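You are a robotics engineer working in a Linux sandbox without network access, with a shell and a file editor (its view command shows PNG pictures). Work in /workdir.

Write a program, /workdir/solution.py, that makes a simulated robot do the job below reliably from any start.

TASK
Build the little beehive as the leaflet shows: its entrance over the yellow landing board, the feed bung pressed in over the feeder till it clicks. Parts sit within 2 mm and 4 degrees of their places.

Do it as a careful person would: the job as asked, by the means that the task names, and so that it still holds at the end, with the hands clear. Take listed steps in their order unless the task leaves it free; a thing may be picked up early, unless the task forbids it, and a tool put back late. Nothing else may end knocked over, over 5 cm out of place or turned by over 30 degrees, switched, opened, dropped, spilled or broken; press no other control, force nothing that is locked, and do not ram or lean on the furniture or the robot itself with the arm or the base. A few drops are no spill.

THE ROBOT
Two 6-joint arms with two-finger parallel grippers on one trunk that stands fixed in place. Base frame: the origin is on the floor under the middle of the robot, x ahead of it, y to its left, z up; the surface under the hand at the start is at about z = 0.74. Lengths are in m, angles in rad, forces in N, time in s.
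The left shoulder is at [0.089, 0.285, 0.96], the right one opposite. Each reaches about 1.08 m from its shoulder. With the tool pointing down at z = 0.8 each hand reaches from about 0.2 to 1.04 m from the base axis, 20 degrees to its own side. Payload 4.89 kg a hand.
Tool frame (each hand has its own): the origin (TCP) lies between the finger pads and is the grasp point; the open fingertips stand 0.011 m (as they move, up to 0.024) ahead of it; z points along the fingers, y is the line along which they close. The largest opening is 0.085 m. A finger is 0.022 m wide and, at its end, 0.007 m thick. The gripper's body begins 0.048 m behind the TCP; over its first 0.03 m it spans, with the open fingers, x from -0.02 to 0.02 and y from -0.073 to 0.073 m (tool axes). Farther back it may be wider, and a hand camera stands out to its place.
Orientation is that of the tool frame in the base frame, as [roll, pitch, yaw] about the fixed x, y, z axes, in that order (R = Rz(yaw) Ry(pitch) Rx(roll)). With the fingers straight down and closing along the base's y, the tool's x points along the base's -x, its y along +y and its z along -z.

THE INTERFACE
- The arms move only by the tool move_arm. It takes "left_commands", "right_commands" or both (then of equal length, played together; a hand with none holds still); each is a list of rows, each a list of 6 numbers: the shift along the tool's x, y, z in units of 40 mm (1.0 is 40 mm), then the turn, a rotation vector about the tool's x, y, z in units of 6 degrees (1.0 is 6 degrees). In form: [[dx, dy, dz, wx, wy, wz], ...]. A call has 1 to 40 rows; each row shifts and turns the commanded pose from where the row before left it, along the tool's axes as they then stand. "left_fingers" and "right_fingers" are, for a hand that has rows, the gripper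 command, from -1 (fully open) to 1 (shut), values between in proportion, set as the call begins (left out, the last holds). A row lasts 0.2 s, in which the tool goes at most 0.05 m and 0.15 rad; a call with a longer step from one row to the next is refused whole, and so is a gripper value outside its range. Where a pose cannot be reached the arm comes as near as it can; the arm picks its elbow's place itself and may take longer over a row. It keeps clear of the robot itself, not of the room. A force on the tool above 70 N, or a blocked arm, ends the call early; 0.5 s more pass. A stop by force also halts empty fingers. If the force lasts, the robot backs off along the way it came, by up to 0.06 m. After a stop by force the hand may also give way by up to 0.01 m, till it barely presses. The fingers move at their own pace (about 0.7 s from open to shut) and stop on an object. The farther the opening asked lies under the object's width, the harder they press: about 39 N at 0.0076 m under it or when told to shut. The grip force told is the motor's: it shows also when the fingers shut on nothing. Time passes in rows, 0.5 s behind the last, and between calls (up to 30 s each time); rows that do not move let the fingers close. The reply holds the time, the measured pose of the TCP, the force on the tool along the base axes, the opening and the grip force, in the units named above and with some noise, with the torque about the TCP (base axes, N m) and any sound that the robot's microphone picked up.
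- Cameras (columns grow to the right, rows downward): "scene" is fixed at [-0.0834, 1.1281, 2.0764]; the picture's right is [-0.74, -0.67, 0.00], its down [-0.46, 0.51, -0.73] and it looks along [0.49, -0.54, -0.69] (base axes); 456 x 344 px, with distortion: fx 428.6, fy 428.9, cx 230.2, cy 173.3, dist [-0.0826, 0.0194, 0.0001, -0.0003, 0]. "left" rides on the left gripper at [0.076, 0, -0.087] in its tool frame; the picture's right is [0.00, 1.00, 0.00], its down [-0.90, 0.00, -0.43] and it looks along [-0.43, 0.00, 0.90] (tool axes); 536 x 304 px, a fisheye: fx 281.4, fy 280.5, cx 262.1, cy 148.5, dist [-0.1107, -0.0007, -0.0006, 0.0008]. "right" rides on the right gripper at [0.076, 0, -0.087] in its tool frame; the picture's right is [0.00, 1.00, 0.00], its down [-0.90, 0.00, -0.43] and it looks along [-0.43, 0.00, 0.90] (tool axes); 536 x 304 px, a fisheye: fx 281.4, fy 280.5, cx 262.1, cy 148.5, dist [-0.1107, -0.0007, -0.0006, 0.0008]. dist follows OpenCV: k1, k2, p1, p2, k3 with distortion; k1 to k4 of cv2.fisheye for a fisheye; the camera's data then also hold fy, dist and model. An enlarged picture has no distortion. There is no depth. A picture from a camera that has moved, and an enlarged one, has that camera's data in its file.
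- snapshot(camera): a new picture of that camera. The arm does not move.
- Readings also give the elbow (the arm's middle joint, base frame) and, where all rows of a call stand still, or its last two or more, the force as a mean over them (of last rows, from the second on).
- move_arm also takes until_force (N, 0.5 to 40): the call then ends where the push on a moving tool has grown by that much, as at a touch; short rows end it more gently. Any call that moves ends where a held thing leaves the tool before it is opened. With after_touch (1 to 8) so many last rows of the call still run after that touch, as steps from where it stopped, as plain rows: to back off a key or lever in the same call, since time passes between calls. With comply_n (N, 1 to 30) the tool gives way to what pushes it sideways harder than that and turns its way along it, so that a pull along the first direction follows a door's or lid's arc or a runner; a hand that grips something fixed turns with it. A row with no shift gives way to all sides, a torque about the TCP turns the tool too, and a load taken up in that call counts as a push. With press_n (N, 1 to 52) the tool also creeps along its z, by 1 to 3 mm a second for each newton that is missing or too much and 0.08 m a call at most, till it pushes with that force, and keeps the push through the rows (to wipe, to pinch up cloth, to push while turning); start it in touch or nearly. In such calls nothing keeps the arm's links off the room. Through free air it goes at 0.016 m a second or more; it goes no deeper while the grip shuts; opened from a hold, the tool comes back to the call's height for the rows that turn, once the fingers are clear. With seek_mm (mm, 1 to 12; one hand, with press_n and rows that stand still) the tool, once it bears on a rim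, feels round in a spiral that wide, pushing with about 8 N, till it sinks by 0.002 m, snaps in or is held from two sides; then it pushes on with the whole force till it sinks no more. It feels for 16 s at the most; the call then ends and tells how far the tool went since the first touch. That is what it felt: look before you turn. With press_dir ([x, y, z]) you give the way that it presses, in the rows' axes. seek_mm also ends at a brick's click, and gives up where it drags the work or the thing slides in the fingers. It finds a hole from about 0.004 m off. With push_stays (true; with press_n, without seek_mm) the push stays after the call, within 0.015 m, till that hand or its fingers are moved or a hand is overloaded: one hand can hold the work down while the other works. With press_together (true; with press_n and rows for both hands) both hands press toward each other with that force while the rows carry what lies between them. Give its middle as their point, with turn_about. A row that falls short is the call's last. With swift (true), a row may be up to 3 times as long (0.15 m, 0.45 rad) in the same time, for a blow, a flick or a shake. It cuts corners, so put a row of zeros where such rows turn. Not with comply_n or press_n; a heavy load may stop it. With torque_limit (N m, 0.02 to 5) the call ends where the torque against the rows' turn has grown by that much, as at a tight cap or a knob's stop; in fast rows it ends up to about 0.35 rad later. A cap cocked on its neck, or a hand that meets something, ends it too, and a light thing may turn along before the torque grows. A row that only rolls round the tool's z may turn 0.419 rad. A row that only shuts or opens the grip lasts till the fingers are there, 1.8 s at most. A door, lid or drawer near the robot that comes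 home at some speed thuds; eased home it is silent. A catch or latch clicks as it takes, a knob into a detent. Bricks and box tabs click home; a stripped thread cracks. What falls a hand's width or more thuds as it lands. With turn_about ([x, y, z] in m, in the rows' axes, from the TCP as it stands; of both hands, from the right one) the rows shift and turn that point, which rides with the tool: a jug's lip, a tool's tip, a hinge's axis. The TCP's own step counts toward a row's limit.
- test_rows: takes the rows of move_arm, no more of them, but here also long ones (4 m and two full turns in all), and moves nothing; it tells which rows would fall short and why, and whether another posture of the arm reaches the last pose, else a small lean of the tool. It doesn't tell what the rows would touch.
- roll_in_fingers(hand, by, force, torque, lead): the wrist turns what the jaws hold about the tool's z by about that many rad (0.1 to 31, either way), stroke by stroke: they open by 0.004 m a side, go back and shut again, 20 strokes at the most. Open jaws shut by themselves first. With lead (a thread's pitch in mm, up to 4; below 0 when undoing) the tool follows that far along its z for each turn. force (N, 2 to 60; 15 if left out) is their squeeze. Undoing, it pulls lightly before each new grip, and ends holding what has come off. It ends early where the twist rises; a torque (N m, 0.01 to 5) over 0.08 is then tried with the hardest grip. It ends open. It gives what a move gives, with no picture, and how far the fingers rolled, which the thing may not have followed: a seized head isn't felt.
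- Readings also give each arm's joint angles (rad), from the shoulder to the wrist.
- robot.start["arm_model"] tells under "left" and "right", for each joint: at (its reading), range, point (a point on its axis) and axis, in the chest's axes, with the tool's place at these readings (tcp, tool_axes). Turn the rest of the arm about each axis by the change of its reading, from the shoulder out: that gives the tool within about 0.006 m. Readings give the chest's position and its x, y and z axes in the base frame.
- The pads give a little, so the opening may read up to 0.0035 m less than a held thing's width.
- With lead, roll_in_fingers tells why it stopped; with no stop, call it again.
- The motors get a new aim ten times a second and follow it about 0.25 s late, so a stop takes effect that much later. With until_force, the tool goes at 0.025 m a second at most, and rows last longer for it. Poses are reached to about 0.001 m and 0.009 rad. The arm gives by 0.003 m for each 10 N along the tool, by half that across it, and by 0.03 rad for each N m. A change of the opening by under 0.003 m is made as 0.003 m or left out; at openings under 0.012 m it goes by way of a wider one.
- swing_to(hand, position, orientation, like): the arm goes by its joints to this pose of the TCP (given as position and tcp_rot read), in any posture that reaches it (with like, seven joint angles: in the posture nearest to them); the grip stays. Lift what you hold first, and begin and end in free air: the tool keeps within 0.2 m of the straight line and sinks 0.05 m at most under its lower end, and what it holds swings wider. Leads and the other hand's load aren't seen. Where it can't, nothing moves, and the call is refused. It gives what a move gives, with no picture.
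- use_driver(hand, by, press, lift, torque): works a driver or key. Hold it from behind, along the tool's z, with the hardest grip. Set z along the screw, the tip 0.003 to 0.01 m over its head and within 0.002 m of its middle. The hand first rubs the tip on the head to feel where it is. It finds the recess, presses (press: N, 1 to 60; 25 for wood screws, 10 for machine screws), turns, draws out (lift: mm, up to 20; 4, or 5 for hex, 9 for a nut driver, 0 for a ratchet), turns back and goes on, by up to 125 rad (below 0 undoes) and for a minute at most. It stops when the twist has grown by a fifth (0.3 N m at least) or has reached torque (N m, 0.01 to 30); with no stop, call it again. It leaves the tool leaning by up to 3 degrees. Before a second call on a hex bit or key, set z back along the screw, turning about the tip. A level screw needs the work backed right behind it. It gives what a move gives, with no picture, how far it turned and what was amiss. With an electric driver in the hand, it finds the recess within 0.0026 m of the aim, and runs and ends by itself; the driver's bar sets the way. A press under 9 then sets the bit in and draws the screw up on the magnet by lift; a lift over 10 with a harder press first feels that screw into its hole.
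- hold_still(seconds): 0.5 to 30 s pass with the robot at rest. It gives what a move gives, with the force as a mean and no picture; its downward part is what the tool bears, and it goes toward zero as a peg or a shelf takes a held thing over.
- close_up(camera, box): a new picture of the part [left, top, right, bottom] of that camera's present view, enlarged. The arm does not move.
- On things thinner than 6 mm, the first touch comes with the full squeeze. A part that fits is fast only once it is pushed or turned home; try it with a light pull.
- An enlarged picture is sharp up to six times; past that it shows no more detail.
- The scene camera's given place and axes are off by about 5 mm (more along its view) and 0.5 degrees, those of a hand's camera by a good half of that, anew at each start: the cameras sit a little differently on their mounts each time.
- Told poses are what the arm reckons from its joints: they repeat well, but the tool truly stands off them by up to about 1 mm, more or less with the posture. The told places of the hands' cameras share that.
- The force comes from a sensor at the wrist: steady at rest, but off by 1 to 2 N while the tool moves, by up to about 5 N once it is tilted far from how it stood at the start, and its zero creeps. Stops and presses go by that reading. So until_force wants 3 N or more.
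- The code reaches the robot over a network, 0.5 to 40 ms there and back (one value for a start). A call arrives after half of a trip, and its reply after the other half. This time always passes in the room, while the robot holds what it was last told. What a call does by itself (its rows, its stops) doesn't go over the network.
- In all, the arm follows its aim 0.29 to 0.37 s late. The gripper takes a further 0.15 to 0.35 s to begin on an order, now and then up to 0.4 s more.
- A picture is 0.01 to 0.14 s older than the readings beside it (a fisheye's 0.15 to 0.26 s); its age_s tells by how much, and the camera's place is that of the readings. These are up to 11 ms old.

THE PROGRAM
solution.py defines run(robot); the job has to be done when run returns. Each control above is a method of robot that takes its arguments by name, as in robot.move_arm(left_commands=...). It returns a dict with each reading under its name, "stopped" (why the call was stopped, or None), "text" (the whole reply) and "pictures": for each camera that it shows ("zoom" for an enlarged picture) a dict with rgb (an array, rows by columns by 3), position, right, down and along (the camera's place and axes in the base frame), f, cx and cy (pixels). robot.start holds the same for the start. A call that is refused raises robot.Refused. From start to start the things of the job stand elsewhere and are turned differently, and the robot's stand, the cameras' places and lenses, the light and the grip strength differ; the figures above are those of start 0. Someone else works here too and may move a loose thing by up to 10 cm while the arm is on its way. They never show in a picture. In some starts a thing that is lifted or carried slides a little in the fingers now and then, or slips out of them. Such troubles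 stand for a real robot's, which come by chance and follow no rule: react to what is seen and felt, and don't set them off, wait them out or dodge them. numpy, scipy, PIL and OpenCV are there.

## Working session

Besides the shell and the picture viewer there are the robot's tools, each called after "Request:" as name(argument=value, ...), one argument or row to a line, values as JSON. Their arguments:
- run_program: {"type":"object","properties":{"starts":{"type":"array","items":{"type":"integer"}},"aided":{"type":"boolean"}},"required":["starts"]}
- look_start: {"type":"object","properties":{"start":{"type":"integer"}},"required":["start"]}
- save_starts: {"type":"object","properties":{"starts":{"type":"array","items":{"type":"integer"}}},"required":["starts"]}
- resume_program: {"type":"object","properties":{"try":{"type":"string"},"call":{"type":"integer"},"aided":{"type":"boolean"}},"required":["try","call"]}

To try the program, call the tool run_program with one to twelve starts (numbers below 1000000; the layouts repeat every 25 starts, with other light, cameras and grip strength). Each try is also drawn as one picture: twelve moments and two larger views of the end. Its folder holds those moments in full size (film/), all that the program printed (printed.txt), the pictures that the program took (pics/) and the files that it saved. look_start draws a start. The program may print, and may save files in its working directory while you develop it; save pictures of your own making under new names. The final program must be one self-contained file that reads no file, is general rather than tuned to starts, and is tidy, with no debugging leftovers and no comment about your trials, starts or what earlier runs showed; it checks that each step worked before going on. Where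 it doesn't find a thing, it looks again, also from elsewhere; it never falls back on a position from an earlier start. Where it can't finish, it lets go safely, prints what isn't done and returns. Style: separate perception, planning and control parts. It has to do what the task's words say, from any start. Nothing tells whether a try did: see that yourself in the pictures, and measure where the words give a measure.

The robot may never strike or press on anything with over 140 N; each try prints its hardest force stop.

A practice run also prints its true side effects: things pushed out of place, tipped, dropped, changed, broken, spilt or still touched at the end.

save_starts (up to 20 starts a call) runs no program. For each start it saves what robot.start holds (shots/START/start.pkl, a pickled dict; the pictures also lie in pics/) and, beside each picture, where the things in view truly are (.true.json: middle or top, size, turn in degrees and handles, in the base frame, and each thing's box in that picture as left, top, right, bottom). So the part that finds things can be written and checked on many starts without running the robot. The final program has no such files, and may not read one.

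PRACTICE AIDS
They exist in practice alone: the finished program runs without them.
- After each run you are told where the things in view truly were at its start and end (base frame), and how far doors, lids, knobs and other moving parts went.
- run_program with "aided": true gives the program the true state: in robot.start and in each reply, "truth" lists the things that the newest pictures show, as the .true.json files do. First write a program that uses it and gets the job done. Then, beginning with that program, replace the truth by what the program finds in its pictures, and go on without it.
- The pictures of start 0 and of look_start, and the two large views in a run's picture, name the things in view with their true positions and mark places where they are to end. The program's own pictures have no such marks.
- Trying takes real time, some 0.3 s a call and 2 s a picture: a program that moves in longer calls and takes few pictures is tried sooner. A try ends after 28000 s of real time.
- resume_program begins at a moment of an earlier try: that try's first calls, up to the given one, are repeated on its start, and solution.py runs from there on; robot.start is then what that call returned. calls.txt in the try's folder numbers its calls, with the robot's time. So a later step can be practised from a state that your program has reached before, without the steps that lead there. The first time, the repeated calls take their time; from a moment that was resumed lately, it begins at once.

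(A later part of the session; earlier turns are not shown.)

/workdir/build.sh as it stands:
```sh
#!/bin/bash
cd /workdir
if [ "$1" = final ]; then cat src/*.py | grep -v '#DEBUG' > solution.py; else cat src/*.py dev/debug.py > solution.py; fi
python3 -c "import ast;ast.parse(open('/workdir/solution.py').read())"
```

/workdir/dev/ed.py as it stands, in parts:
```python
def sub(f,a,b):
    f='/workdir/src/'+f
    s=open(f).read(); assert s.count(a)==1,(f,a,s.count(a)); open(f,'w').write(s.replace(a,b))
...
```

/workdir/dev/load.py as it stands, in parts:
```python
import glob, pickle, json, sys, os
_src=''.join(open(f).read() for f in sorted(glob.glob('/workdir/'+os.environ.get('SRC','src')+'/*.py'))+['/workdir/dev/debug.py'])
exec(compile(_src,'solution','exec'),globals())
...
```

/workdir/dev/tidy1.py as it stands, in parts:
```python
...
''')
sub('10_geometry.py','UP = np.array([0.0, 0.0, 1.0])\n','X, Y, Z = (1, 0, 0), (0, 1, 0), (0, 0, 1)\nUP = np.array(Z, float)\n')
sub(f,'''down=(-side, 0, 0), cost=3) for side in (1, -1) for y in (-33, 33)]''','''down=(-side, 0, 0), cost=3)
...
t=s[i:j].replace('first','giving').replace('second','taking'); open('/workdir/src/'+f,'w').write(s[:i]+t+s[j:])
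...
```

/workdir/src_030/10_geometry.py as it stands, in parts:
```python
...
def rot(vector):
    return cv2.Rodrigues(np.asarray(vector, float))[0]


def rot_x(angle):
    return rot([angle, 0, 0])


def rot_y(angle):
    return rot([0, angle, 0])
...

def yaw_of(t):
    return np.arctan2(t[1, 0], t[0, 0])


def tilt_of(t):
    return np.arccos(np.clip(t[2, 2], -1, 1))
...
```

```bash
cd /workdir; cat src/22_catalogue.py src/33_hold.py src/40_kinematics.py
```

```text
@dataclasses.dataclass(eq=False)
class Grip:
    """A way to hold a part. Only a `balanced` grip can lift it; the others can drag it.
    A `shallow` grip is taken with the fingertips right down on the part."""
    tool: np.ndarray
    width: float
    opening: float
    cost: float
    balanced: bool
    shallow: bool


def pinch(point, closing, width, play=12, tilts=(0, 15, 30, 45), down=(0, 0, -1), cost=0.0, balanced=True,
          shallow=False):
    """Grips that close along `closing` on something `width` mm wide. They come from `down`, or tilted
    from it about the closing line, and their fingertips go as deep as the point (mm)."""
    grips, down = [], np.array(down, float)
    for tilt, side in itertools.product({sign * t * DEG for t in tilts for sign in (1, -1)}, (1, -1)):
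        across = side * np.array(closing, float)
        along = rot(tilt * across) @ down
        tip = (np.array(point) - down * (11 * abs(np.sin(tilt)) + 6 * np.cos(tilt)) + 6 * along) * MM
        tool = pose(tip - along * fingertip_ahead(width * MM), np.c_[np.cross(across, along), across, along])
        effort = cost + 3 * tilt ** 2 + abs(tilt) * (6 if shallow else 1)
        grips.append(Grip(tool, width * MM, min(width + play, 85) * MM, effort, balanced, shallow))
    return grips


def pinch_round(height, width, down=(0, 0, -1), cost=0.0):
    closings = [(np.cos(angle), np.sin(angle), 0) for angle in np.arange(6) * np.pi / 6]
    return [grip for closing in closings for grip in pinch((0, 0, height), closing, width, 12, (0, 15, 30), down, cost)]


def pinch_lying(height, width, past_middle, tilts=(0, 15, 30), closing=X, cost=2):
    """Grips on a round part that lies on its side."""
    return pinch((0, -past_middle, height), closing, width, tilts=tilts, down=(0, -1, 0), cost=cost)


def pinch_ends(half_length, heights, width):
    """Grips on the upright ends of a board or a frame, for when it leans on something."""
    return [grip for side, height in itertools.product((1, -1), heights)
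            for grip in pinch((0, side * half_length, height), X, width, 7, (30, 45, 60), (0, -side, 0), cost=3)]


def lying(shape, rotation=None, lift=0.0):
    """The shape's pose over the table's top when it rests on it, turned like this, with its middle at the origin."""
    place = pose(rotation=rotation)
    middle = apply(place, shape.centre)
    return shifted(place, [-middle[0], -middle[1], lift - height_over_table(shape, shifted(place, TABLE_Z * UP))])


def tipped(shape, axis, angles):
    return [lying(shape, rot(np.multiply(axis, angle * DEG))) for angle in angles]


@dataclasses.dataclass(eq=False)
class Kind:
    """A kind of part. `turns` is in how many turns about its z it looks the same, `rests` are the ways it is
    laid down, and `tumbles` further ways it may lie after a fall. One that `tips` may end leaning at any angle
    about its y. `mass` (kg) is given where it matters. A round part counts as one of ROUND turns."""
    name: str
    shape: Shape
    turns: int = 1
    grips: list = ()
    rests: list = ()
    tumbles: list = ()
    tips: bool = False
    mass: float = 0.0

    def __post_init__(self):
        self.rests, self.tumbles = list(self.rests) or [lying(self.shape)], list(self.tumbles)

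    def alike(self, place):
        return [place @ pose(rotation=rot_z(2 * np.pi * k / self.turns)) for k in range(self.turns)]


ROUND = 12
RACK_BED = 8

HIVE_FLOOR = Kind("floor", FLOOR, mass=0.23, grips=sum(
    [pinch((2, y, 14.6), Y, 24.8, tilts=(0, 10), shallow=True) for y in (-41.6, 41.6)]
    + [pinch((x, y, 14.6), Y, 24.8, balanced=False, shallow=True) for x in (-56, 2) for y in (-41.6, 41.6)]
    + [pinch((x, y, 14.6), X, width, balanced=False, shallow=True) for x, width in ((54.7, 58.5), (-80.5, 7))
       for y in (-10, 10)], []))
MESH_SCREEN = Kind("mesh screen", MESH, 2, pinch((0, 0, 6), Y, 6, tilts=(0, 15, 30)))
HIVE_BODY = Kind("body", BODY, mass=0.45, grips=sum(
    [pinch((0, y, 80), Y, 12, play=20) for y in (-61, 61)]
    + [pinch((x, 0, 80), X, 12, play=20, cost=0.6) for x in (-91, 91)]
    + [pinch((x, y, 85), Y, 12, play=20, balanced=False) for x in (-62, 62) for y in (-61, 61)]
    + [pinch((x, y, 85), X, 12, play=20, balanced=False) for x in (-91, 91) for y in (-30, 30)], []))
ENTRANCE_SLIDE = Kind("entrance slide", SLIDE, grips=sum(
    [pinch((0, y, z), X, 54, play, (0, 15, 30), (0, -1, 0), abs(z - 32) / 20 + (y + 7) / 8 + 2 / play)
     for y in (-7, -3) for z in (14, 24, 32, 42, 52) for play in (7, 14)]
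    + [pinch((0, y, 58), X, 17.4, tilts=(0, 10, 20), cost=(-16 - y) / 10) for y in (-16, -19)]
    + [pinch((0, -5, 65), X, 17.4, down=Y, tilts=(0, 25, 50), cost=1), pinch((0, 0, 62), X, 54, cost=6)], []),
    rests=tipped(SLIDE, X, (73, 50, 95, -90)), tumbles=[lying(SLIDE, lift=RACK_BED * MM)])
DIVISION_BOARD = Kind("division board", DIVISION, 2, rests=[lying(DIVISION, lift=RACK_BED * MM)],
                      tumbles=tipped(DIVISION, Y, (90,)), tips=True,
                      grips=pinch((0, 0, 80), X, 6, tilts=(0, 15, 30)) + pinch((0, 0, 89), X, 6, 8, (0, 15), cost=2)
                      + pinch_ends(42, (50, 80), 6))
FONDANT_FEEDER = Kind("feeder", FEEDER, 2, grips=sum(
    [pinch((0, 0, 78), Y, 6, 16, tilts=(0, 10)), pinch((0, 0, 88), Y, 6, 16, tilts=(45, 60), cost=4)]
    + [pinch((0, side * 20, 72), X, 38, 14, (30, 45, 60), (0, -side, 0), cost=4) for side in (1, -1)], []),
    tumbles=tipped(FEEDER, X, (90,)) + tipped(FEEDER, Y, (90,)))
WAX_FRAME = Kind("wax frame", FRAME, 2, grips=sum(
    [pinch((0, 0, z), X, 18, 10, tilts=(0, 15, 30), cost=(z - 68) / 7) for z in (68, 71, 73)]
    + [pinch((-3 * side, y, 40.5), Z, 81, tilts=(0, 15), down=(-side, 0, 0), cost=3)
       for side in (1, -1) for y in (-33, 33)]
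    + [pinch((1.6 * side, y, 28), Y, 6, tilts=(0, 15, 30), down=(-side, 0, 0), cost=4)
       for side in (1, -1) for y in (-45, 45)]
    + [pinch_ends(38, (30, 50), 15)], []),
    rests=[lying(FRAME, lift=RACK_BED * MM)], tumbles=tipped(FRAME, Y, (90,)), tips=True)
CROWN_BOARD = Kind("crown board", CROWN, grips=pinch((6, 0, 14.5), X, 12, 16, tilts=(0, 15, 30)))
FEED_BUNG = Kind("feed bung", BUNG, ROUND, tumbles=tipped(BUNG, X, (180, 90)),
                 grips=pinch_round(14, 35.6) + pinch_round(8, 28, Z, 2)
                 + pinch_lying(-2, 28, 12) + pinch_lying(19, 35.6, 12) + pinch_lying(25, 35.6, 12, (45, 60))
                 + pinch_lying(13.5, 27, 10, closing=Z, cost=4))
CELL_PLUG = Kind("cell plug", PLUG, ROUND, tumbles=tipped(PLUG, X, (180, 72, 90)),
                 grips=pinch_round(22, 21.6) + pinch_round(16, 13.6, Z, 2)
                 + pinch_lying(5, 13.6, 7) + pinch_lying(28, 21.6, 7) + pinch_lying(33, 21.6, 7, (45, 60))
                 + pinch_lying(17.5, 35, 4, closing=Z, cost=4))
HIVE_ROOF = Kind("roof", ROOF, 2, pinch((0, 0, 32), Y, 14, 16)
                 + sum([pinch((x, 0, 32), Y, 14, 16, balanced=False) for x in (-45, 45)], []))
FRAME_RACK, BUNG_BLOCK, LEAFLET_STAND = Kind("rack", RACK), Kind("bung block", BLOCK), Kind("leaflet", LEAFLET)

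RACK_SLOTS = [(DIVISION_BOARD, 88), (WAX_FRAME, 42), (WAX_FRAME, -4), (WAX_FRAME, -50)]
FULL_RACK = joined([(RACK, (0, 0, 0))] + [(kind.shape, (x, 0, RACK_BED)) for kind, x in RACK_SLOTS])


@dataclasses.dataclass(eq=False)
class Step:
    """A step of the leaflet: the part goes to `seat` in the frame of the part `host`, coming down the
    last `depth` within it. It may be let go up to `drop` above its seat. All in mm.

    A part that `covers` its host hides it from the hand's camera. One with a `stand_off` is held that far
    aside while it is measured. One that `clicks` has to be pressed home."""
    kind: Kind
    host: Kind
    seat: tuple
    depth: float
    drop: float = 0.0
    covers: bool = False
    stand_off: tuple = (0, 0, 0)
    clicks: bool = False

    def goals(self, host):
        return self.kind.alike(host @ pose(np.array(self.seat) * MM))


STEPS = [
    Step(MESH_SCREEN, HIVE_FLOOR, (-25.8, 0, 14), 6),
    Step(HIVE_BODY, HIVE_FLOOR, (0, 0, 14), 6, covers=True),
    Step(ENTRANCE_SLIDE, HIVE_BODY, (-49.5, -70.5, 0), 51, stand_off=(0, -6, 0)),
    Step(DIVISION_BOARD, HIVE_BODY, (38, 0, 6), 104),
    Step(FONDANT_FEEDER, HIVE_BODY, (65.4, 0, 6), 104),
    Step(WAX_FRAME, HIVE_BODY, (10, 0, 22), 88, 12),
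    Step(WAX_FRAME, HIVE_BODY, (-26, 0, 22), 88, 12),
    Step(WAX_FRAME, HIVE_BODY, (-62, 0, 22), 88, 12),
    Step(CROWN_BOARD, HIVE_BODY, (0, 0, 106), 4, covers=True),
    Step(FEED_BUNG, CROWN_BOARD, (60.2, 0, 1), 11, clicks=True),
    Step(CELL_PLUG, CROWN_BOARD, (-44, 0, -7), 19),
    Step(HIVE_ROOF, CROWN_BOARD, (0, 0, 8), 22, covers=True),
]


# ======================================================================================
# Perception: how a thing sits in the fingers
# ======================================================================================

AS_GRIPPED = leeway_of((2, 0.7, 0.1), (0.05, 0.05, 0.3))
GRIPPED_ASIDE = leeway_of((9, 2, 0.1), (0.05, 0.05, 2))
FIRM_IN_HAND = leeway_of((0.5, 0.5, 0.05), (0.8, 0.3, 0.3))
SLID_DOWN = leeway_of((0.5, 0.8, 9), (0.8, 2.5, 0.4))
LOOSE_IN_HAND = leeway_of((4, 1, 4), (1, 4, 0.5))
SLID_ANYHOW = leeway_of((14, 1.5, 12), (1.5, 18, 1))
IN_OTHER_HAND = leeway_of((5, 5, 2), (3, 3, 3))


def level_axes(tool):
    """Level across the fingers' closing line, level along it, and up."""
    closing = unit(tool[:3, 1] * [1, 1, 0])
    return np.c_[np.cross(closing, UP), closing, UP]


@dataclasses.dataclass
class Hold:
    """A thing in a hand: its pose in the tool's frame, the opening it gave, and where it came from.

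    One picture tells badly how far off a thing is. It is `gauged` once it has been measured in the fingers while
    still standing at a known height; `bias` then leads from the pose that a picture suggests to the true one."""
    thing: Thing
    grip: Grip
    in_hand: np.ndarray
    opening: float
    origin: np.ndarray
    gauged: bool = False
    bias: np.ndarray = dataclasses.field(default_factory=lambda: np.eye(4))

    def gauge(self, tool, views):
        """Measures the thing just gripped, which still stands where it stood. Tells whether it is there."""
        thing = self.thing
        if tilt_of(thing.pose) > (10 if thing.kind.tips else 2) * DEG:
            return self.measure(tool, views)
        fits = [fit_pose(thing.shape, tool @ self.in_hand, views, leeway, tool[:3, 3], level_axes(tool))
                for leeway in (AS_GRIPPED, GRIPPED_ASIDE)]
        place = plainest(thing.shape, fits, views)[1]
        dbg_fit('grasped', thing, place, views, match(thing.shape, place, views), tool, self) #DEBUG
        self.in_hand, thing.pose, self.gauged = inverse(tool) @ place, place, True
        self.bias = self.in_hand @ inverse(self._fit(tool, place, views, LOOSE_IN_HAND)) @ tool
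        dbg('    bias', (apply(self.bias, [0, 0, 0.02]) / MM - [0, 0, 20]).round(1), (rot_vector(self.bias[:3, :3]) / DEG).round(1)) #DEBUG
        return is_there(thing.shape, place, views, thing.least_match)

    def measure(self, tool, views):
        """Measures how the thing sits in the fingers now. Tells whether it was seen there."""
        shape, expected = self.thing.shape, tool @ inverse(self.bias) @ self.in_hand
        firm = self._fit(tool, expected, views, FIRM_IN_HAND)
        free = self._fit(tool, self._fit(tool, expected, views, SLID_ANYHOW), views, LOOSE_IN_HAND)
        if self.gauged:
            lower = shifted(expected, -7 * MM * UP)
            slid = fit_pose(shape, lower, views, SLID_DOWN, self._pads(tool), level_axes(tool))
            quality, seen = plainest(shape, [firm, slid], views)
            if match(shape, free, views) > 1.3 * quality + 0.05:
                seen = free
            tag = 'held' + ''.join(' %.2f%s' % (match(shape, f, views), '*' * (f is seen)) for f in (firm, slid, free)) #DEBUG
            place = self._in_line(tool, tool @ self.bias @ inverse(tool) @ seen, views[0].eye)
        else:
            loose = self._fit(tool, expected, views, LOOSE_IN_HAND)
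            place = seen = plainest(shape, [firm, loose, free], views)[1]
            tag = 'held' + ''.join(' %.2f%s' % (match(shape, f, views), '+' * (f is place)) for f in (firm, loose, free)) #DEBUG
        dbg_fit(tag, self.thing, place, views, match(shape, seen, views), tool, self) #DEBUG
        if not is_there(shape, seen, views, POOR_MATCH):
            return False
        self.in_hand, self.thing.pose = inverse(tool) @ place, place
        return True

    def _pads(self, tool):
        return apply(tool, [0, 0, fingertip_ahead(self.grip.width) - 6 * MM])

    def _fit(self, tool, start, views, leeway):
        return fit_pose(self.thing.shape, start, views, leeway, self._pads(tool), tool[:3, :3])

    def _in_line(self, tool, place, eye):
        """The pose moved along the line of sight so as to take back most of any level shift between the pads.
        Things slide down in the fingers, not sideways."""
        pads, level = self._pads(tool), level_axes(tool)[:, 0]
        sideways = (apply(place @ inverse(tool @ self.in_hand), pads) - pads) @ level
        sight = unit(apply(place, self.thing.shape.centre) - eye)
        return shifted(place, -sight * sideways * (sight @ level) / ((sight @ level) ** 2 + 0.15))


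# ======================================================================================
# Planning: reach, clearance, grips and paths
# ======================================================================================

SIDE = {"left": 1, "right": -1}
ARM_SPAN = 0.817
WRIST_ROLL_RANGE = 3.0


def other_hand(hand):
    return HANDS[1 - HANDS.index(hand)]


def arm_base(hand):
    return np.array([0.06, SIDE[hand] * 0.42, 0.96])


def arm_posture(hand, tool):
    """For a tool pose: the distance from shoulder to wrist, the wrist's swing and roll, and where
    the wrist's housings are."""
    side, along = SIDE[hand], tool[:3, 2]
    base = arm_base(hand)
    centre = tool[:3, 3] - 0.242 * along - base
    heading = np.arctan2(centre[1], centre[0]) + side * np.arcsin(min(1, 0.134 / np.hypot(*centre[:2])))
    ahead, across = np.array([np.cos(heading), np.sin(heading), 0]), np.array([-np.sin(heading), np.cos(heading), 0])
    link = unit(np.cross(along, across))
    wrist = centre - 0.1 * link
    swing = np.arccos(np.clip(-side * along @ across, -1, 1))
    roll = -side * np.arctan2(np.cross(-link, tool[:3, 0]) @ along, -link @ tool[:3, 0])
    housings = base + np.array([wrist, wrist + side * 0.13 * across])
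    return np.hypot(wrist @ ahead, wrist[2]), swing, roll, housings


def strain(hand, tool):
    """0 for an easy pose of the arm, growing towards its limits, infinite beyond them."""
    span, swing, roll, housings = arm_posture(hand, tool)
    if (span > ARM_SPAN - 0.003 or span < 0.25 or abs(swing - np.pi / 2) > 1.1 or abs(roll) > WRIST_ROLL_RANGE
            or housings[:, 2].min() < TABLE_Z + 0.1):
        return np.inf
    return (max(0, span - 0.76) / 0.04) ** 2 + (max(0, abs(roll) - 2.4) / 0.5) ** 2 + (swing - np.pi / 2) ** 2


def glide(hand, start, end, step=0.04, turn_step=0.12):
    """Poses along the straight line, rolling the way round that the wrist's range allows."""
    twist = 0.0
    rolls = np.unwrap([arm_posture(hand, blend(start, end, s))[2] for s in np.linspace(0, 1, 9)])
    if abs(rolls[-1]) > np.pi and abs(rolls[-1] - rolls[0]) > 0.3:
        twist = SIDE[hand] * np.sign(rolls[-1]) * 2 * np.pi
    probe = [blend(start, end, s) @ pose(rotation=rot_z(s * twist)) for s in np.linspace(0, 1, 13)]
    turn = 12 * max(turn_between(a, b) for a, b in zip(probe, probe[1:]))
    count = max(1, int(np.ceil(max(distance(start, end) / step, turn / turn_step))))
    return [blend(start, end, s) @ pose(rotation=rot_z(s * twist)) for s in np.arange(1, count + 1) / count]


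def reach_to(hand, points):
    """The level distance from the arm's base to each point."""
    return np.linalg.norm((points - arm_base(hand))[..., :2], axis=-1)


def inward(hand, point):
    """The level direction from the point to the arm's base."""
    return unit((arm_base(hand) - point) * [1, 1, 0])


def looking_at(target, length, heading, tilt):
    """The tool pose at which the hand's camera looks at the target from that far, tilted from straight down."""
    axes = rot_z(heading) @ rot_y(-tilt) @ TOOL_DOWN @ rot_z(90 * DEG)
    return pose(np.asarray(target) - length * axes[:, 2], axes) @ inverse(CAMERA_IN_TOOL)


def backed(tool, length):
    """The tool pose drawn back along the fingers."""
    return tool @ pose([0, 0, -length])
```

```bash
cd /workdir; ./build.sh final; cp -r src src_033; grep -n "dbg\|DEBUG\|pickle\|open(\|truth" solution.py; awk 'length>120' solution.py | wc -l; wc -l solution.py; python3 -m pyflakes solution.py 2>&1 | head; python3 - <<'E'
import ast,re,collections
s=open('/workdir/solution.py').read(); t=ast.parse(s)
names=[n.name for n in ast.walk(t) if isinstance(n,(ast.FunctionDef,ast.ClassDef))]
for n in t.body:
    if isinstance(n,ast.Assign):
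        names+=[x.id for tg in n.targets for x in ast.walk(tg) if isinstance(x,ast.Name)]
print('used once only:',[n for n in set(names) if len(re.findall(r'\b'+n+r'\b',s))<2])
import importlib.util
sp=importlib.util.spec_from_file_location('sol','/workdir/solution.py'); m=importlib.util.module_from_spec(sp); sp.loader.exec_module(m); print('imports fine')
E
grep -n "#" solution.py | grep -v "# ====" | cut -c1-150; sed -n '/def persist/,/def recover/p' solution.py
```

```text
0
2569 solution.py
python3.13: No module named pyflakes
used once only: ['yaw_of', 'run', 'rot_x', '__post_init__']
imports fine
19:# Geometry
137:# Models of the parts
519:# Perception: pictures and fitting models to their edges
523:# Colour of each material against the table's: log red/green, log green/blue and log brightness,
524:# then how far each of the three may stray.
850:# Perception: searching an area for a part
1004:# Perception: where everything is
1378:# Perception: how a thing sits in the fingers
1458:# Planning: reach, clearance, grips and paths
1534:# Where the hands work on the hive. The first point is the entrance slide's, which is held upright and high.
1933:# Control: the arms
2044:# Control: looking, taking and putting
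2048:SLIP_LAG = 0.07  # about how far the hand goes on before a slip is felt
2074:    # ---- moving about
2117:    # ---- looking
2184:    # ---- taking and letting go
2255:    # ---- putting
2385:# Control: the job
    def persist(self, action):
        """Calls the action until it tells that it is done, or until the tries or the searches are used up."""
        mishaps = []
        for _ in range(TRIES):
            self.skills.grips_used.clear()
            try:
                self.recover(doubtful=len(mishaps) > 1 and str(mishaps[-1]) == str(mishaps[-2]))
                if action():
                    return
            except Mishap as mishap:
                print("Trying again, as", mishap)
                mishaps.append(mishap)
                self.planner.failures.update(self.skills.grips_used)
                if mishap.lost:
                    mishap.lost.lose()
            if sum(bool(mishap.lost) for mishap in mishaps) >= SEARCHES:
                break
        raise mishaps[-1] if mishaps else Mishap("too many moves were needed")

    def recover(self, doubtful):
```

```bash
cd /workdir/dev; python3 - <<'E'
from ed import *
sub('10_geometry.py','''def rot_x(angle):
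    return rot([angle, 0, 0])


''','')
sub('10_geometry.py','''def yaw_of(t):
    return np.arctan2(t[1, 0], t[0, 0])


''','')
open('/workdir/dev/debug.py','a').write('''def yaw_of(t): return np.arctan2(t[1, 0], t[0, 0])
def rot_x(angle): return rot([angle, 0, 0])
''')
E
cd ..; ./build.sh final; rm -r src_033; cp -r src src_033; grep -c "yaw_of\|rot_x" solution.py; python3 - <<'E'
import ast,builtins,symtable,importlib.util
s=open('/workdir/solution.py').read()
sp=importlib.util.spec_from_file_location('sol','/workdir/solution.py'); m=importlib.util.module_from_spec(sp); sp.loader.exec_module(m)
def walk(t):
    for sym in t.get_symbols():
        if sym.is_global() and sym.is_referenced() and not hasattr(m,sym.get_name()) and not hasattr(builtins,sym.get_name()): print('UNDEFINED',sym.get_name(),t.get_name())
    for c in t.get_children(): walk(c)
walk(symtable.symtable(s,'s','exec')); print('checked')
E
md5sum solution.py
```

```text
0
UNDEFINED x top
UNDEFINED z top
UNDEFINED k top
UNDEFINED y top
UNDEFINED width top
UNDEFINED play top
UNDEFINED side top
UNDEFINED kind top
UNDEFINED hand top
checked
0e21b1c9ac2b5a2821d8bc00973949c0  solution.py
```

Request:
run_program(
  starts=[107,108,109,110,111,112,113,114,115,116],
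  aided=false,
)

```text
start 107: the program ran to its end; ended at 750 s after 425 calls; force stops 0; side effects: none; picture: runs/033_start107/film.png
truly, at the start (base frame, m): hive floor middle [0.861, -0.013, 0.75], turned -124.0 degrees; mesh screen middle [0.674, -0.09, 0.749], turned -111.0 degrees; hive body middle [0.995, 0.221, 0.795], turned -174.0 degrees; entrance slide middle [0.783, 0.457, 0.745], turned -84.0 degrees; division board middle [0.825, 0.201, 0.796], turned -51.0 degrees; wax frame middle [0.739, 0.308, 0.788], turned -51.0 degrees; wax frame middle [0.768, 0.272, 0.788], turned -51.0 degrees; wax frame middle [0.796, 0.236, 0.788], turned -51.0 degrees; fondant feeder middle [0.639, 0.06, 0.788], turned -37.0 degrees; crown board middle [0.695, -0.282, 0.755], turned -94.0 degrees; cell plug middle [0.864, -0.44, 0.757], turned -177.0 degrees; hive roof middle [0.865, -0.27, 0.764], turned -90.0 degrees; feed bung middle [0.789, -0.463, 0.753], turned 24.0 degrees; frame rack middle [0.77, 0.269, 0.751], turned -51.0 degrees; bung block middle [0.695, -0.425, 0.752], turned -90.0 degrees
truly, at the end (base frame, m): hive floor middle [0.73, -0.004, 0.75], turned -150.0 degrees; mesh screen middle [0.762, -0.008, 0.763], turned -150.0 degrees; hive body middle [0.736, -0.016, 0.809], turned -150.0 degrees; entrance slide middle [0.742, 0.072, 0.791], turned -150.0 degrees; division board middle [0.707, -0.039, 0.808], turned 30.0 degrees; wax frame middle [0.792, 0.01, 0.817], turned 30.0 degrees; wax frame middle [0.762, -0.009, 0.817], turned 30.0 degrees; wax frame middle [0.731, -0.027, 0.817], turned 30.0 degrees; fondant feeder middle [0.684, -0.054, 0.808], turned 30.0 degrees; crown board middle [0.739,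 -0.021, 0.875], turned -150.0 degrees; cell plug middle [0.777, 0.001, 0.87], turned -176.0 degrees; hive roof middle [0.739, -0.021, 0.892], turned -150.0 degrees; feed bung middle [0.687, -0.051, 0.875], turned 24.0 degrees; bung block middle [0.695, -0.425, 0.752], turned -90.0 degrees; frame rack middle [0.77, 0.269, 0.751], turned -51.0 degrees
The hive is built.

start 108: the program ran to its end; ended at 855 s after 488 calls; force stops 0; side effects: none; picture: runs/033_start108/film.png
truly, at the start (base frame, m): hive floor middle [0.884, 0.019, 0.75], turned 2.0 degrees; mesh screen middle [0.71, -0.074, 0.749], turned 6.0 degrees; hive body middle [0.96, 0.283, 0.795], turned -95.0 degrees; entrance slide middle [0.693, 0.442, 0.745], turned 57.0 degrees; division board middle [0.739, 0.164, 0.796], turned -89.0 degrees; wax frame middle [0.738, 0.302, 0.788], turned -89.0 degrees; wax frame middle [0.738, 0.256, 0.788], turned -89.0 degrees; wax frame middle [0.739, 0.21, 0.788], turned -89.0 degrees; fondant feeder middle [0.703, 0.029, 0.788], turned -12.0 degrees; crown board middle [0.72, -0.264, 0.755], turned -89.0 degrees; cell plug middle [0.94, -0.471, 0.757], turned 85.0 degrees; hive roof middle [0.924, -0.295, 0.764], turned -97.0 degrees; feed bung middle [0.713, -0.5, 0.753], turned 46.0 degrees; frame rack middle [0.738, 0.252, 0.751], turned -89.0 degrees; bung block middle [0.745, -0.425, 0.752], turned -90.0 degrees
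truly, at the end (base frame, m): hive floor middle [0.76, -0.019, 0.75], turned 0.0 degrees; mesh screen middle [0.734, -0.001, 0.763], turned 0.0 degrees; hive body middle [0.761, -0.005, 0.809], turned 0.0 degrees; entrance slide middle [0.71, -0.079, 0.791], turned 0.0 degrees; division board middle [0.797, 0.0, 0.808], turned 0.0 degrees; wax frame middle [0.699, 0.001, 0.817], turned 0.0 degrees; wax frame middle [0.734, 0.001, 0.817], turned 0.0 degrees; wax frame middle [0.771, 0.001, 0.817], turned 0.0 degrees; fondant feeder middle [0.824, 0.001, 0.808], turned -1.0 degrees; crown board middle [0.76, 0.001, 0.875], turned 0.0 degrees; cell plug middle [0.716, 0.001, 0.87], turned 84.0 degrees; hive roof middle [0.761, 0.002, 0.892], turned 180.0 degrees; feed bung middle [0.82, 0.001, 0.875], turned 45.0 degrees; bung block middle [0.745, -0.425, 0.752], turned -90.0 degrees; frame rack middle [0.738, 0.252, 0.751], turned -89.0 degrees
The hive is built.

start 109: the program ran to its end; ended at 787 s after 435 calls; force stops 0; side effects: none; picture: runs/033_start109/film.png
truly, at the start (base frame, m): hive floor middle [0.908, 0.074, 0.75], turned 15.0 degrees; mesh screen middle [0.689, -0.038, 0.749], turned 72.0 degrees; hive body middle [0.948, 0.325, 0.795], turned 141.0 degrees; entrance slide middle [0.757, 0.537, 0.745], turned -123.0 degrees; division board middle [0.689, 0.244, 0.796], turned -112.0 degrees; wax frame middle [0.741, 0.372, 0.788], turned -112.0 degrees; wax frame middle [0.724, 0.329, 0.788], turned -112.0 degrees; wax frame middle [0.706, 0.287, 0.788], turned -112.0 degrees; fondant feeder middle [0.658, 0.096, 0.788], turned 23.0 degrees; crown board middle [0.673, -0.226, 0.755], turned -85.0 degrees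; cell plug middle [0.808, -0.429, 0.757], turned 60.0 degrees; hive roof middle [0.896, -0.227, 0.764], turned 86.0 degrees; feed bung middle [0.709, -0.462, 0.753], turned -94.0 degrees; frame rack middle [0.722, 0.326, 0.751], turned -112.0 degrees; bung block middle [0.695, -0.375, 0.752], turned -90.0 degrees
truly, at the end (base frame, m): hive floor middle [0.722, 0.001, 0.75], turned 0.0 degrees; mesh screen middle [0.696, 0.02, 0.763], turned 0.0 degrees; hive body middle [0.723, 0.014, 0.809], turned 0.0 degrees; entrance slide middle [0.671, -0.059, 0.791], turned -1.0 degrees; division board middle [0.759, 0.019, 0.808], turned 179.0 degrees; wax frame middle [0.661, 0.02, 0.817], turned 180.0 degrees; wax frame middle [0.697, 0.019, 0.817], turned 179.0 degrees; wax frame middle [0.733, 0.02, 0.817], turned 180.0 degrees; fondant feeder middle [0.789, 0.02, 0.808], turned 0.0 degrees; crown board middle [0.723, 0.02, 0.875], turned 0.0 degrees; cell plug middle [0.678, 0.019, 0.87], turned 60.0 degrees; hive roof middle [0.723, 0.021, 0.892], turned 0.0 degrees; feed bung middle [0.783, 0.019, 0.875], turned -95.0 degrees; bung block middle [0.695, -0.375, 0.752], turned -90.0 degrees; frame rack middle [0.722, 0.326, 0.751], turned -112.0 degrees
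The hive is built.

start 110: the program ran to its end; ended at 803 s after 435 calls; force stops 0; side effects: none; picture: runs/033_start110/film.png
truly, at the start (base frame, m): hive floor middle [0.964, 0.115, 0.75], turned -24.0 degrees; mesh screen middle [0.777, 0.013, 0.749], turned -97.0 degrees; hive body middle [0.976, 0.396, 0.795], turned 113.0 degrees; entrance slide middle [0.774, 0.578, 0.745], turned -111.0 degrees; division board middle [0.76, 0.254, 0.796], turned -83.0 degrees; wax frame middle [0.744, 0.391, 0.788], turned -83.0 degrees; wax frame middle [0.749, 0.345, 0.788], turned -83.0 degrees; wax frame middle [0.755, 0.3, 0.788], turned -83.0 degrees; fondant feeder middle [0.689, 0.147, 0.788], turned 46.0 degrees; crown board middle [0.754, -0.155, 0.755], turned -91.0 degrees; cell plug middle [0.784, -0.396, 0.757], turned 107.0 degrees; hive roof middle [0.924, -0.156, 0.764], turned -87.0 degrees; feed bung middle [0.841, -0.318, 0.753], turned -114.0 degrees; frame rack middle [0.75, 0.341, 0.751], turned -83.0 degrees; bung block middle [0.745, -0.325, 0.752], turned -90.0 degrees
truly, at the end (base frame, m): hive floor middle [0.738, 0.061, 0.75], turned 90.0 degrees; mesh screen middle [0.72, 0.035, 0.763], turned -90.0 degrees; hive body middle [0.725, 0.061, 0.809], turned 90.0 degrees; division board middle [0.719, 0.098, 0.808], turned -90.0 degrees; wax frame middle [0.72, 0.0, 0.817], turned -90.0 degrees; wax frame middle [0.719, 0.035, 0.817], turned -90.0 degrees; wax frame middle [0.719, 0.072, 0.817], turned -90.0 degrees; fondant feeder middle [0.718, 0.127, 0.808], turned -90.0 degrees; crown board middle [0.72, 0.062, 0.875], turned 90.0 degrees; cell plug middle [0.72, 0.018, 0.87], turned 107.0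 degrees; hive roof middle [0.719, 0.062, 0.892], turned -90.0 degrees; feed bung middle [0.72, 0.122, 0.875], turned -114.0 degrees; bung block middle [0.745, -0.325, 0.752], turned -90.0 degrees; frame rack middle [0.75, 0.341, 0.751], turned -83.0 degrees
The hive is built.

start 111: the program ran to its end; ended at 782 s after 446 calls; force stops 0; side effects: none; picture: runs/033_start111/film.png
truly, at the start (base frame, m): hive floor middle [0.963, 0.088, 0.75], turned -169.0 degrees; mesh screen middle [0.779, 0.111, 0.749], turned 115.0 degrees; hive body middle [0.907, 0.288, 0.795], turned -4.0 degrees; entrance slide middle [0.797, 0.462, 0.745], turned 165.0 degrees; division board middle [0.698, 0.214, 0.796], turned -98.0 degrees; wax frame middle [0.718, 0.351, 0.788], turned -98.0 degrees; wax frame middle [0.711, 0.306, 0.788], turned -98.0 degrees; wax frame middle [0.705, 0.26, 0.788], turned -98.0 degrees; fondant feeder middle [0.651, 0.062, 0.788], turned -176.0 degrees; crown board middle [0.678, -0.181, 0.755], turned -85.0 degrees; cell plug middle [0.85, -0.299, 0.757], turned -54.0 degrees; hive roof middle [0.906, -0.152, 0.764], turned -7.0 degrees; feed bung middle [0.616, -0.37, 0.753], turned -83.0 degrees; frame rack middle [0.711, 0.302, 0.751], turned -98.0 degrees; bung block middle [0.695, -0.375, 0.752], turned -90.0 degrees
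truly, at the end (base frame, m): hive floor middle [0.7, 0.06, 0.75], turned 90.0 degrees; hive body middle [0.687, 0.061, 0.809], turned 90.0 degrees; wax frame middle [0.681, -0.001, 0.817], turned -90.0 degrees; fondant feeder middle [0.681, 0.124, 0.808], turned 91.0 degrees; crown board middle [0.681, 0.061, 0.875], turned 90.0 degrees; cell plug middle [0.682, 0.017, 0.87], turned -54.0 degrees; hive roof middle [0.681, 0.061, 0.892], turned 90.0 degrees; feed bung middle [0.681, 0.121, 0.875], turned -143.0 degrees; bung block middle [0.695, -0.375, 0.752], turned -90.0 degrees; frame rack middle [0.711, 0.301, 0.751], turned -98.0 degrees
Trying again, as the body has moved
The hive is built.

start 112: the program ran to its end; ended at 854 s after 487 calls; force stops 0; side effects: none; picture: runs/033_start112/film.png
truly, at the start (base frame, m): hive floor middle [0.956, 0.027, 0.75], turned 109.0 degrees; mesh screen middle [0.68, -0.012, 0.749], turned -90.0 degrees; hive body middle [0.963, 0.305, 0.795], turned -119.0 degrees; entrance slide middle [0.803, 0.513, 0.745], turned -129.0 degrees; division board middle [0.776, 0.213, 0.796], turned -85.0 degrees; wax frame middle [0.764, 0.351, 0.788], turned -85.0 degrees; wax frame middle [0.768, 0.305, 0.788], turned -85.0 degrees; wax frame middle [0.772, 0.259, 0.788], turned -85.0 degrees; fondant feeder middle [0.727, 0.096, 0.788], turned -120.0 degrees; crown board middle [0.731, -0.215, 0.755], turned -87.0 degrees; cell plug middle [0.66, -0.372, 0.757], turned -21.0 degrees; hive roof middle [0.949, -0.239, 0.764], turned -1.0 degrees; feed bung middle [0.839, -0.366, 0.753], turned 4.0 degrees; frame rack middle [0.769, 0.301, 0.751], turned -85.0 degrees; bung block middle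 [0.745, -0.375, 0.752], turned -90.0 degrees
truly, at the end (base frame, m): hive floor middle [0.76, 0.002, 0.75], turned -1.0 degrees; mesh screen middle [0.734, 0.021, 0.763], turned 179.0 degrees; hive body middle [0.761, 0.015, 0.809], turned -1.0 degrees; entrance slide middle [0.71, -0.058, 0.791], turned 0.0 degrees; division board middle [0.798, 0.02, 0.808], turned -1.0 degrees; wax frame middle [0.699, 0.021, 0.817], turned -1.0 degrees; wax frame middle [0.734, 0.02, 0.817], turned -1.0 degrees; wax frame middle [0.77, 0.02, 0.817], turned -1.0 degrees; fondant feeder middle [0.827, 0.019, 0.808], turned -1.0 degrees; crown board middle [0.761, 0.021, 0.875], turned -1.0 degrees; cell plug middle [0.717, 0.021, 0.87], turned -22.0 degrees; hive roof middle [0.762, 0.021, 0.892], turned 0.0 degrees; bung block middle [0.745, -0.375, 0.752], turned -90.0 degrees; frame rack middle [0.769, 0.301, 0.751], turned -85.0 degrees
The hive is built.

start 113: the program ran to its end; ended at 764 s after 441 calls; force stops 0; side effects: none; picture: runs/033_start113/film.png
truly, at the start (base frame, m): hive floor middle [0.89, -0.047, 0.75], turned -4.0 degrees; mesh screen middle [0.682, -0.05, 0.749], turned 135.0 degrees; hive body middle [0.949, 0.314, 0.795], turned -175.0 degrees; entrance slide middle [0.8, 0.478, 0.745], turned -89.0 degrees; division board middle [0.759, 0.179, 0.796], turned -85.0 degrees; wax frame middle [0.747, 0.316, 0.788], turned -85.0 degrees; wax frame middle [0.751, 0.271, 0.788], turned -85.0 degrees; wax frame middle [0.755, 0.225, 0.788], turned -85.0 degrees; fondant feeder middle [0.909, 0.144, 0.788], turned 76.0 degrees; crown board middle [0.684, -0.276, 0.755], turned -97.0 degrees; cell plug middle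 [0.932, -0.415, 0.757], turned -13.0 degrees; hive roof middle [0.87, -0.267, 0.764], turned -89.0 degrees; feed bung middle [0.741, -0.509, 0.753], turned -54.0 degrees; frame rack middle [0.752, 0.267, 0.751], turned -85.0 degrees; bung block middle [0.695, -0.425, 0.752], turned -90.0 degrees
truly, at the end (base frame, m): hive floor middle [0.718, -0.018, 0.75], turned 0.0 degrees; mesh screen middle [0.692, 0.001, 0.763], turned 0.0 degrees; hive body middle [0.719, -0.005, 0.809], turned 1.0 degrees; entrance slide middle [0.669, -0.079, 0.791], turned 1.0 degrees; division board middle [0.756, 0.001, 0.808], turned 1.0 degrees; wax frame middle [0.657, 0.001, 0.817], turned 1.0 degrees; wax frame middle [0.693, 0.0, 0.817], turned 1.0 degrees; wax frame middle [0.729, 0.002, 0.817], turned 0.0 degrees; fondant feeder middle [0.785, 0.0, 0.808], turned -179.0 degrees; crown board middle [0.719, 0.0, 0.875], turned 1.0 degrees; cell plug middle [0.675, 0.0, 0.87], turned -12.0 degrees; hive roof middle [0.719, 0.0, 0.892], turned 0.0 degrees; feed bung middle [0.779, 0.001, 0.875], turned -54.0 degrees; bung block middle [0.695, -0.425, 0.752], turned -90.0 degrees; frame rack middle [0.752, 0.267, 0.751], turned -85.0 degrees
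Trying again, as the fingers met something on their way to the crown board
Trying again, as the crown board has moved
The hive is built.

start 114: the program ran to its end; ended at 867 s after 475 calls; force stops 0; side effects: none; picture: runs/033_start114/film.png
truly, at the start (base frame, m): hive floor middle [0.894, 0.034, 0.75], turned -81.0 degrees; mesh screen middle [0.713, -0.004, 0.749], turned -89.0 degrees; hive body middle [1.006, 0.271, 0.795], turned -77.0 degrees; entrance slide middle [0.9, 0.447, 0.745], turned -149.0 degrees; division board middle [0.824, 0.217, 0.796], turned -84.0 degrees; wax frame middle [0.808, 0.354, 0.788], turned -84.0 degrees; wax frame middle [0.813, 0.308, 0.788], turned -84.0 degrees; wax frame middle [0.818, 0.262, 0.788], turned -84.0 degrees; fondant feeder middle [0.683, 0.089, 0.788], turned -89.0 degrees; crown board middle [0.745, -0.218, 0.755], turned -92.0 degrees; cell plug middle [0.718, -0.463, 0.757], turned -50.0 degrees; hive roof middle [0.949, -0.229, 0.764], turned -67.0 degrees; feed bung middle [0.843, -0.416, 0.753], turned -15.0 degrees; frame rack middle [0.814, 0.304, 0.751], turned -84.0 degrees; bung block middle [0.745, -0.375, 0.752], turned -90.0 degrees
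truly, at the end (base frame, m): hive floor middle [0.741, -0.001, 0.75], turned -90.0 degrees; mesh screen middle [0.76, 0.024, 0.763], turned -91.0 degrees; hive body middle [0.755, -0.002, 0.809], turned -90.0 degrees; entrance slide middle [0.681, 0.048, 0.791], turned -90.0 degrees; division board middle [0.761, -0.039, 0.808], turned -90.0 degrees; wax frame middle [0.76, 0.06, 0.817], turned -91.0 degrees; wax frame middle [0.76, 0.024, 0.817], turned -91.0 degrees; wax frame middle [0.761, -0.012, 0.817], turned -90.0 degrees; fondant feeder middle [0.76, -0.067, 0.808], turned -91.0 degrees; crown board middle [0.76, -0.002, 0.875], turned -90.0 degrees; cell plug middle [0.76, 0.042, 0.87], turned -49.0 degrees; hive roof middle [0.761, -0.002, 0.892], turned 90.0 degrees; feed bung middle [0.76, -0.062, 0.875], turned -15.0 degrees; bung block middle [0.745, -0.375, 0.752], turned -90.0 degrees
Trying again, as the floor slipped out of the fingers
The hive is built.

start 115: the program ran to its end; ended at 802 s after 463 calls; force stops 0; side effects: none; picture: runs/033_start115/film.png
truly, at the start (base frame, m): hive floor middle [0.899, -0.038, 0.75], turned 57.0 degrees; mesh screen middle [0.697, -0.14, 0.749], turned -114.0 degrees; hive body middle [1.003, 0.231, 0.795], turned -2.0 degrees; entrance slide middle [0.792, 0.365, 0.759], turned -32.0 degrees; division board middle [0.795, 0.172, 0.796], turned -74.0 degrees; wax frame middle [0.758, 0.305, 0.788], turned -74.0 degrees; wax frame middle [0.77, 0.261, 0.788], turned -74.0 degrees; wax frame middle [0.783, 0.216, 0.788], turned -74.0 degrees; fondant feeder middle [0.681, 0.063, 0.788], turned 1.0 degrees; crown board middle [0.723, -0.322, 0.755], turned -86.0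 degrees; cell plug middle [0.713, -0.536, 0.757], turned 132.0 degrees; hive roof middle [0.907, -0.353, 0.764], turned -94.0 degrees; feed bung middle [0.656, -0.473, 0.753], turned -83.0 degrees; frame rack middle [0.771, 0.257, 0.751], turned -74.0 degrees; bung block middle [0.745, -0.475, 0.752], turned -90.0 degrees
truly, at the end (base frame, m): hive floor middle [0.776, 0.001, 0.75], turned -15.0 degrees; mesh screen middle [0.755, 0.027, 0.763], turned 165.0 degrees; hive body middle [0.779, 0.015, 0.809], turned -15.0 degrees; entrance slide middle [0.712, -0.043, 0.791], turned -15.0 degrees; division board middle [0.816, 0.01, 0.808], turned -15.0 degrees; wax frame middle [0.721, 0.037, 0.817], turned -15.0 degrees; wax frame middle [0.756, 0.028, 0.817], turned -15.0 degrees; wax frame middle [0.79, 0.018, 0.817], turned -15.0 degrees; fondant feeder middle [0.844, 0.003, 0.808], turned -16.0 degrees; crown board middle [0.78, 0.02, 0.875], turned -16.0 degrees; cell plug middle [0.738, 0.032, 0.87], turned 146.0 degrees; hive roof middle [0.78, 0.019, 0.892], turned -16.0 degrees; feed bung middle [0.838, 0.004, 0.875], turned -69.0 degrees; bung block middle [0.745, -0.475, 0.752], turned -90.0 degrees
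Trying again, as the crown board doesn't sit in the fingers as it should
The hive is built.

start 116: the program ran to its end; ended at 833 s after 459 calls; force stops 0; side effects: none; picture: runs/033_start116/film.png
truly, at the start (base frame, m): hive floor middle [0.862, -0.006, 0.75], turned 16.0 degrees; mesh screen middle [0.667, -0.086, 0.749], turned -26.0 degrees; hive body middle [0.893, 0.262, 0.795], turned 78.0 degrees; entrance slide middle [0.678, 0.387, 0.745], turned 138.0 degrees; division board middle [0.678, 0.132, 0.796], turned -83.0 degrees; wax frame middle [0.661, 0.269, 0.788], turned -83.0 degrees; wax frame middle [0.667, 0.223, 0.788], turned -83.0 degrees; wax frame middle [0.672, 0.177, 0.788], turned -83.0 degrees; fondant feeder middle [0.675, 0.03, 0.788], turned -127.0 degrees; crown board middle [0.682, -0.275, 0.755], turned -99.0 degrees; cell plug middle [0.73, -0.541, 0.757], turned -9.0 degrees; hive roof middle [0.918, -0.409, 0.764], turned -85.0 degrees; feed bung middle [0.863, -0.208, 0.753], turned 21.0 degrees; frame rack middle [0.667, 0.219, 0.751], turned -83.0 degrees; bung block middle [0.695, -0.425, 0.752], turned -90.0 degrees
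truly, at the end (base frame, m): hive floor middle [0.765, -0.01, 0.75], turned -60.0 degrees; mesh screen middle [0.769, 0.022, 0.763], turned -60.0 degrees; hive body middle [0.778, -0.004, 0.809], turned -60.0 degrees; entrance slide middle [0.689, 0.003, 0.791], turned -60.0 degrees; division board middle [0.801, -0.033, 0.808], turned -60.0 degrees; wax frame middle [0.752, 0.053, 0.817], turned -60.0 degrees; wax frame middle [0.77, 0.022, 0.817], turned -60.0 degrees; wax frame middle [0.787, -0.01, 0.817], turned -60.0 degrees; fondant feeder middle [0.815, -0.059, 0.808], turned 120.0 degrees; crown board middle [0.782, -0.001, 0.875], turned -60.0 degrees; cell plug middle [0.76, 0.037, 0.87], turned -9.0 degrees; hive roof middle [0.782, -0.002, 0.892], turned -60.0 degrees; feed bung middle [0.812, -0.053, 0.875], turned 23.0 degrees; bung block middle [0.695, -0.425, 0.752], turned -90.0 degrees; frame rack middle [0.667, 0.219, 0.751], turned -83.0 degrees
Trying again, as the entrance slide needs another grip
The hive is built.
```

```bash
cd /workdir; ls runs/033_start111 runs/033_start111/film | head -40; ls runs/033_start111/pics | wc -l; tail -3 runs/033_start111/calls.txt; grep -il "snap\b" runs/033_start111/* 2>/dev/null; cat dev/acc.py; cd dev; python3 acc.py 033
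```

```text
runs/033_start111:
calls.txt
film
film.png
pics
printed.txt
solution.py

runs/033_start111/film:
00_0s.png
01_23s.png
02_82s.png
03_110s.png
04_147s.png
05_185s.png
06_248s.png
07_333s.png
08_416s.png
09_515s.png
10_638s.png
11_782s.png
198
444 777.7 s hold_still
445 777.7 s snapshot
446 781.9 s move_arm
runs/033_start111/solution.py
import sys,glob,pickle,numpy as np
def rz(a): return np.array([[np.cos(a),-np.sin(a),0],[np.sin(a),np.cos(a),0],[0,0,1]])
rows={}
for run in sorted(sum([glob.glob(f'/workdir/runs/{p}_start*') for p in sys.argv[1:]],[])):
    last={}
    fs=sorted(glob.glob(run+'/f*.pkl'))
    recs=[pickle.load(open(f,'rb')) for f in fs[-45:]]
    got={}
    for r in recs:
        T=r['truth']
        b=[t for t in T if t['name']=='hive body']; f=[t for t in T if t['name']=='hive floor']
        if not b: continue
        b=b[0]; R=rz(np.radians(b['yaw'])); o=np.array(b['centre'])+R@[0,0.0055,0]; o[2]-=0.055
        if o[2]<0.75: continue
        fr=0
        for t in sorted(T,key=lambda t:(R.T@(np.array(t['centre'])-o))[0]):
            d=R.T@(np.array(t['centre'])-o)*1000
            if abs(d[0])<100 and abs(d[1])<100 and t['name']!='hive body':
                n=t['name']
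                if n=='wax frame': n+=str(int(round((d[0]-10)/-36)))
                got[n]=np.r_[d,(t['yaw']-b['yaw']+90)%180-90,t.get('tilt') or 0]
    for n,v in got.items(): rows.setdefault(n,[]).append(v)
np.set_printoptions(precision=1,suppress=True,linewidth=200)
for n,v in rows.items():
    v=np.array(v); print(f'{n:16s} n{len(v)} med',np.median(v,0),'min',v.min(0),'max',v.max(0))
for n in ('hive roof','mesh screen','entrance slide','fondant feeder'):
    v=np.array(rows[n]); print(n,'mean',v.mean(0).round(2),'sd',v.std(0).round(2)); 
print(np.array(rows['hive roof'])[:,:2].round(1).T)Traceback (most recent call last):
  File "/workdir/dev/acc.py", line 27, in <module>
    v=np.array(rows[n]); print(n,'mean',v.mean(0).round(2),'sd',v.std(0).round(2));
               ~~~~^^^
KeyError: 'hive roof'
```

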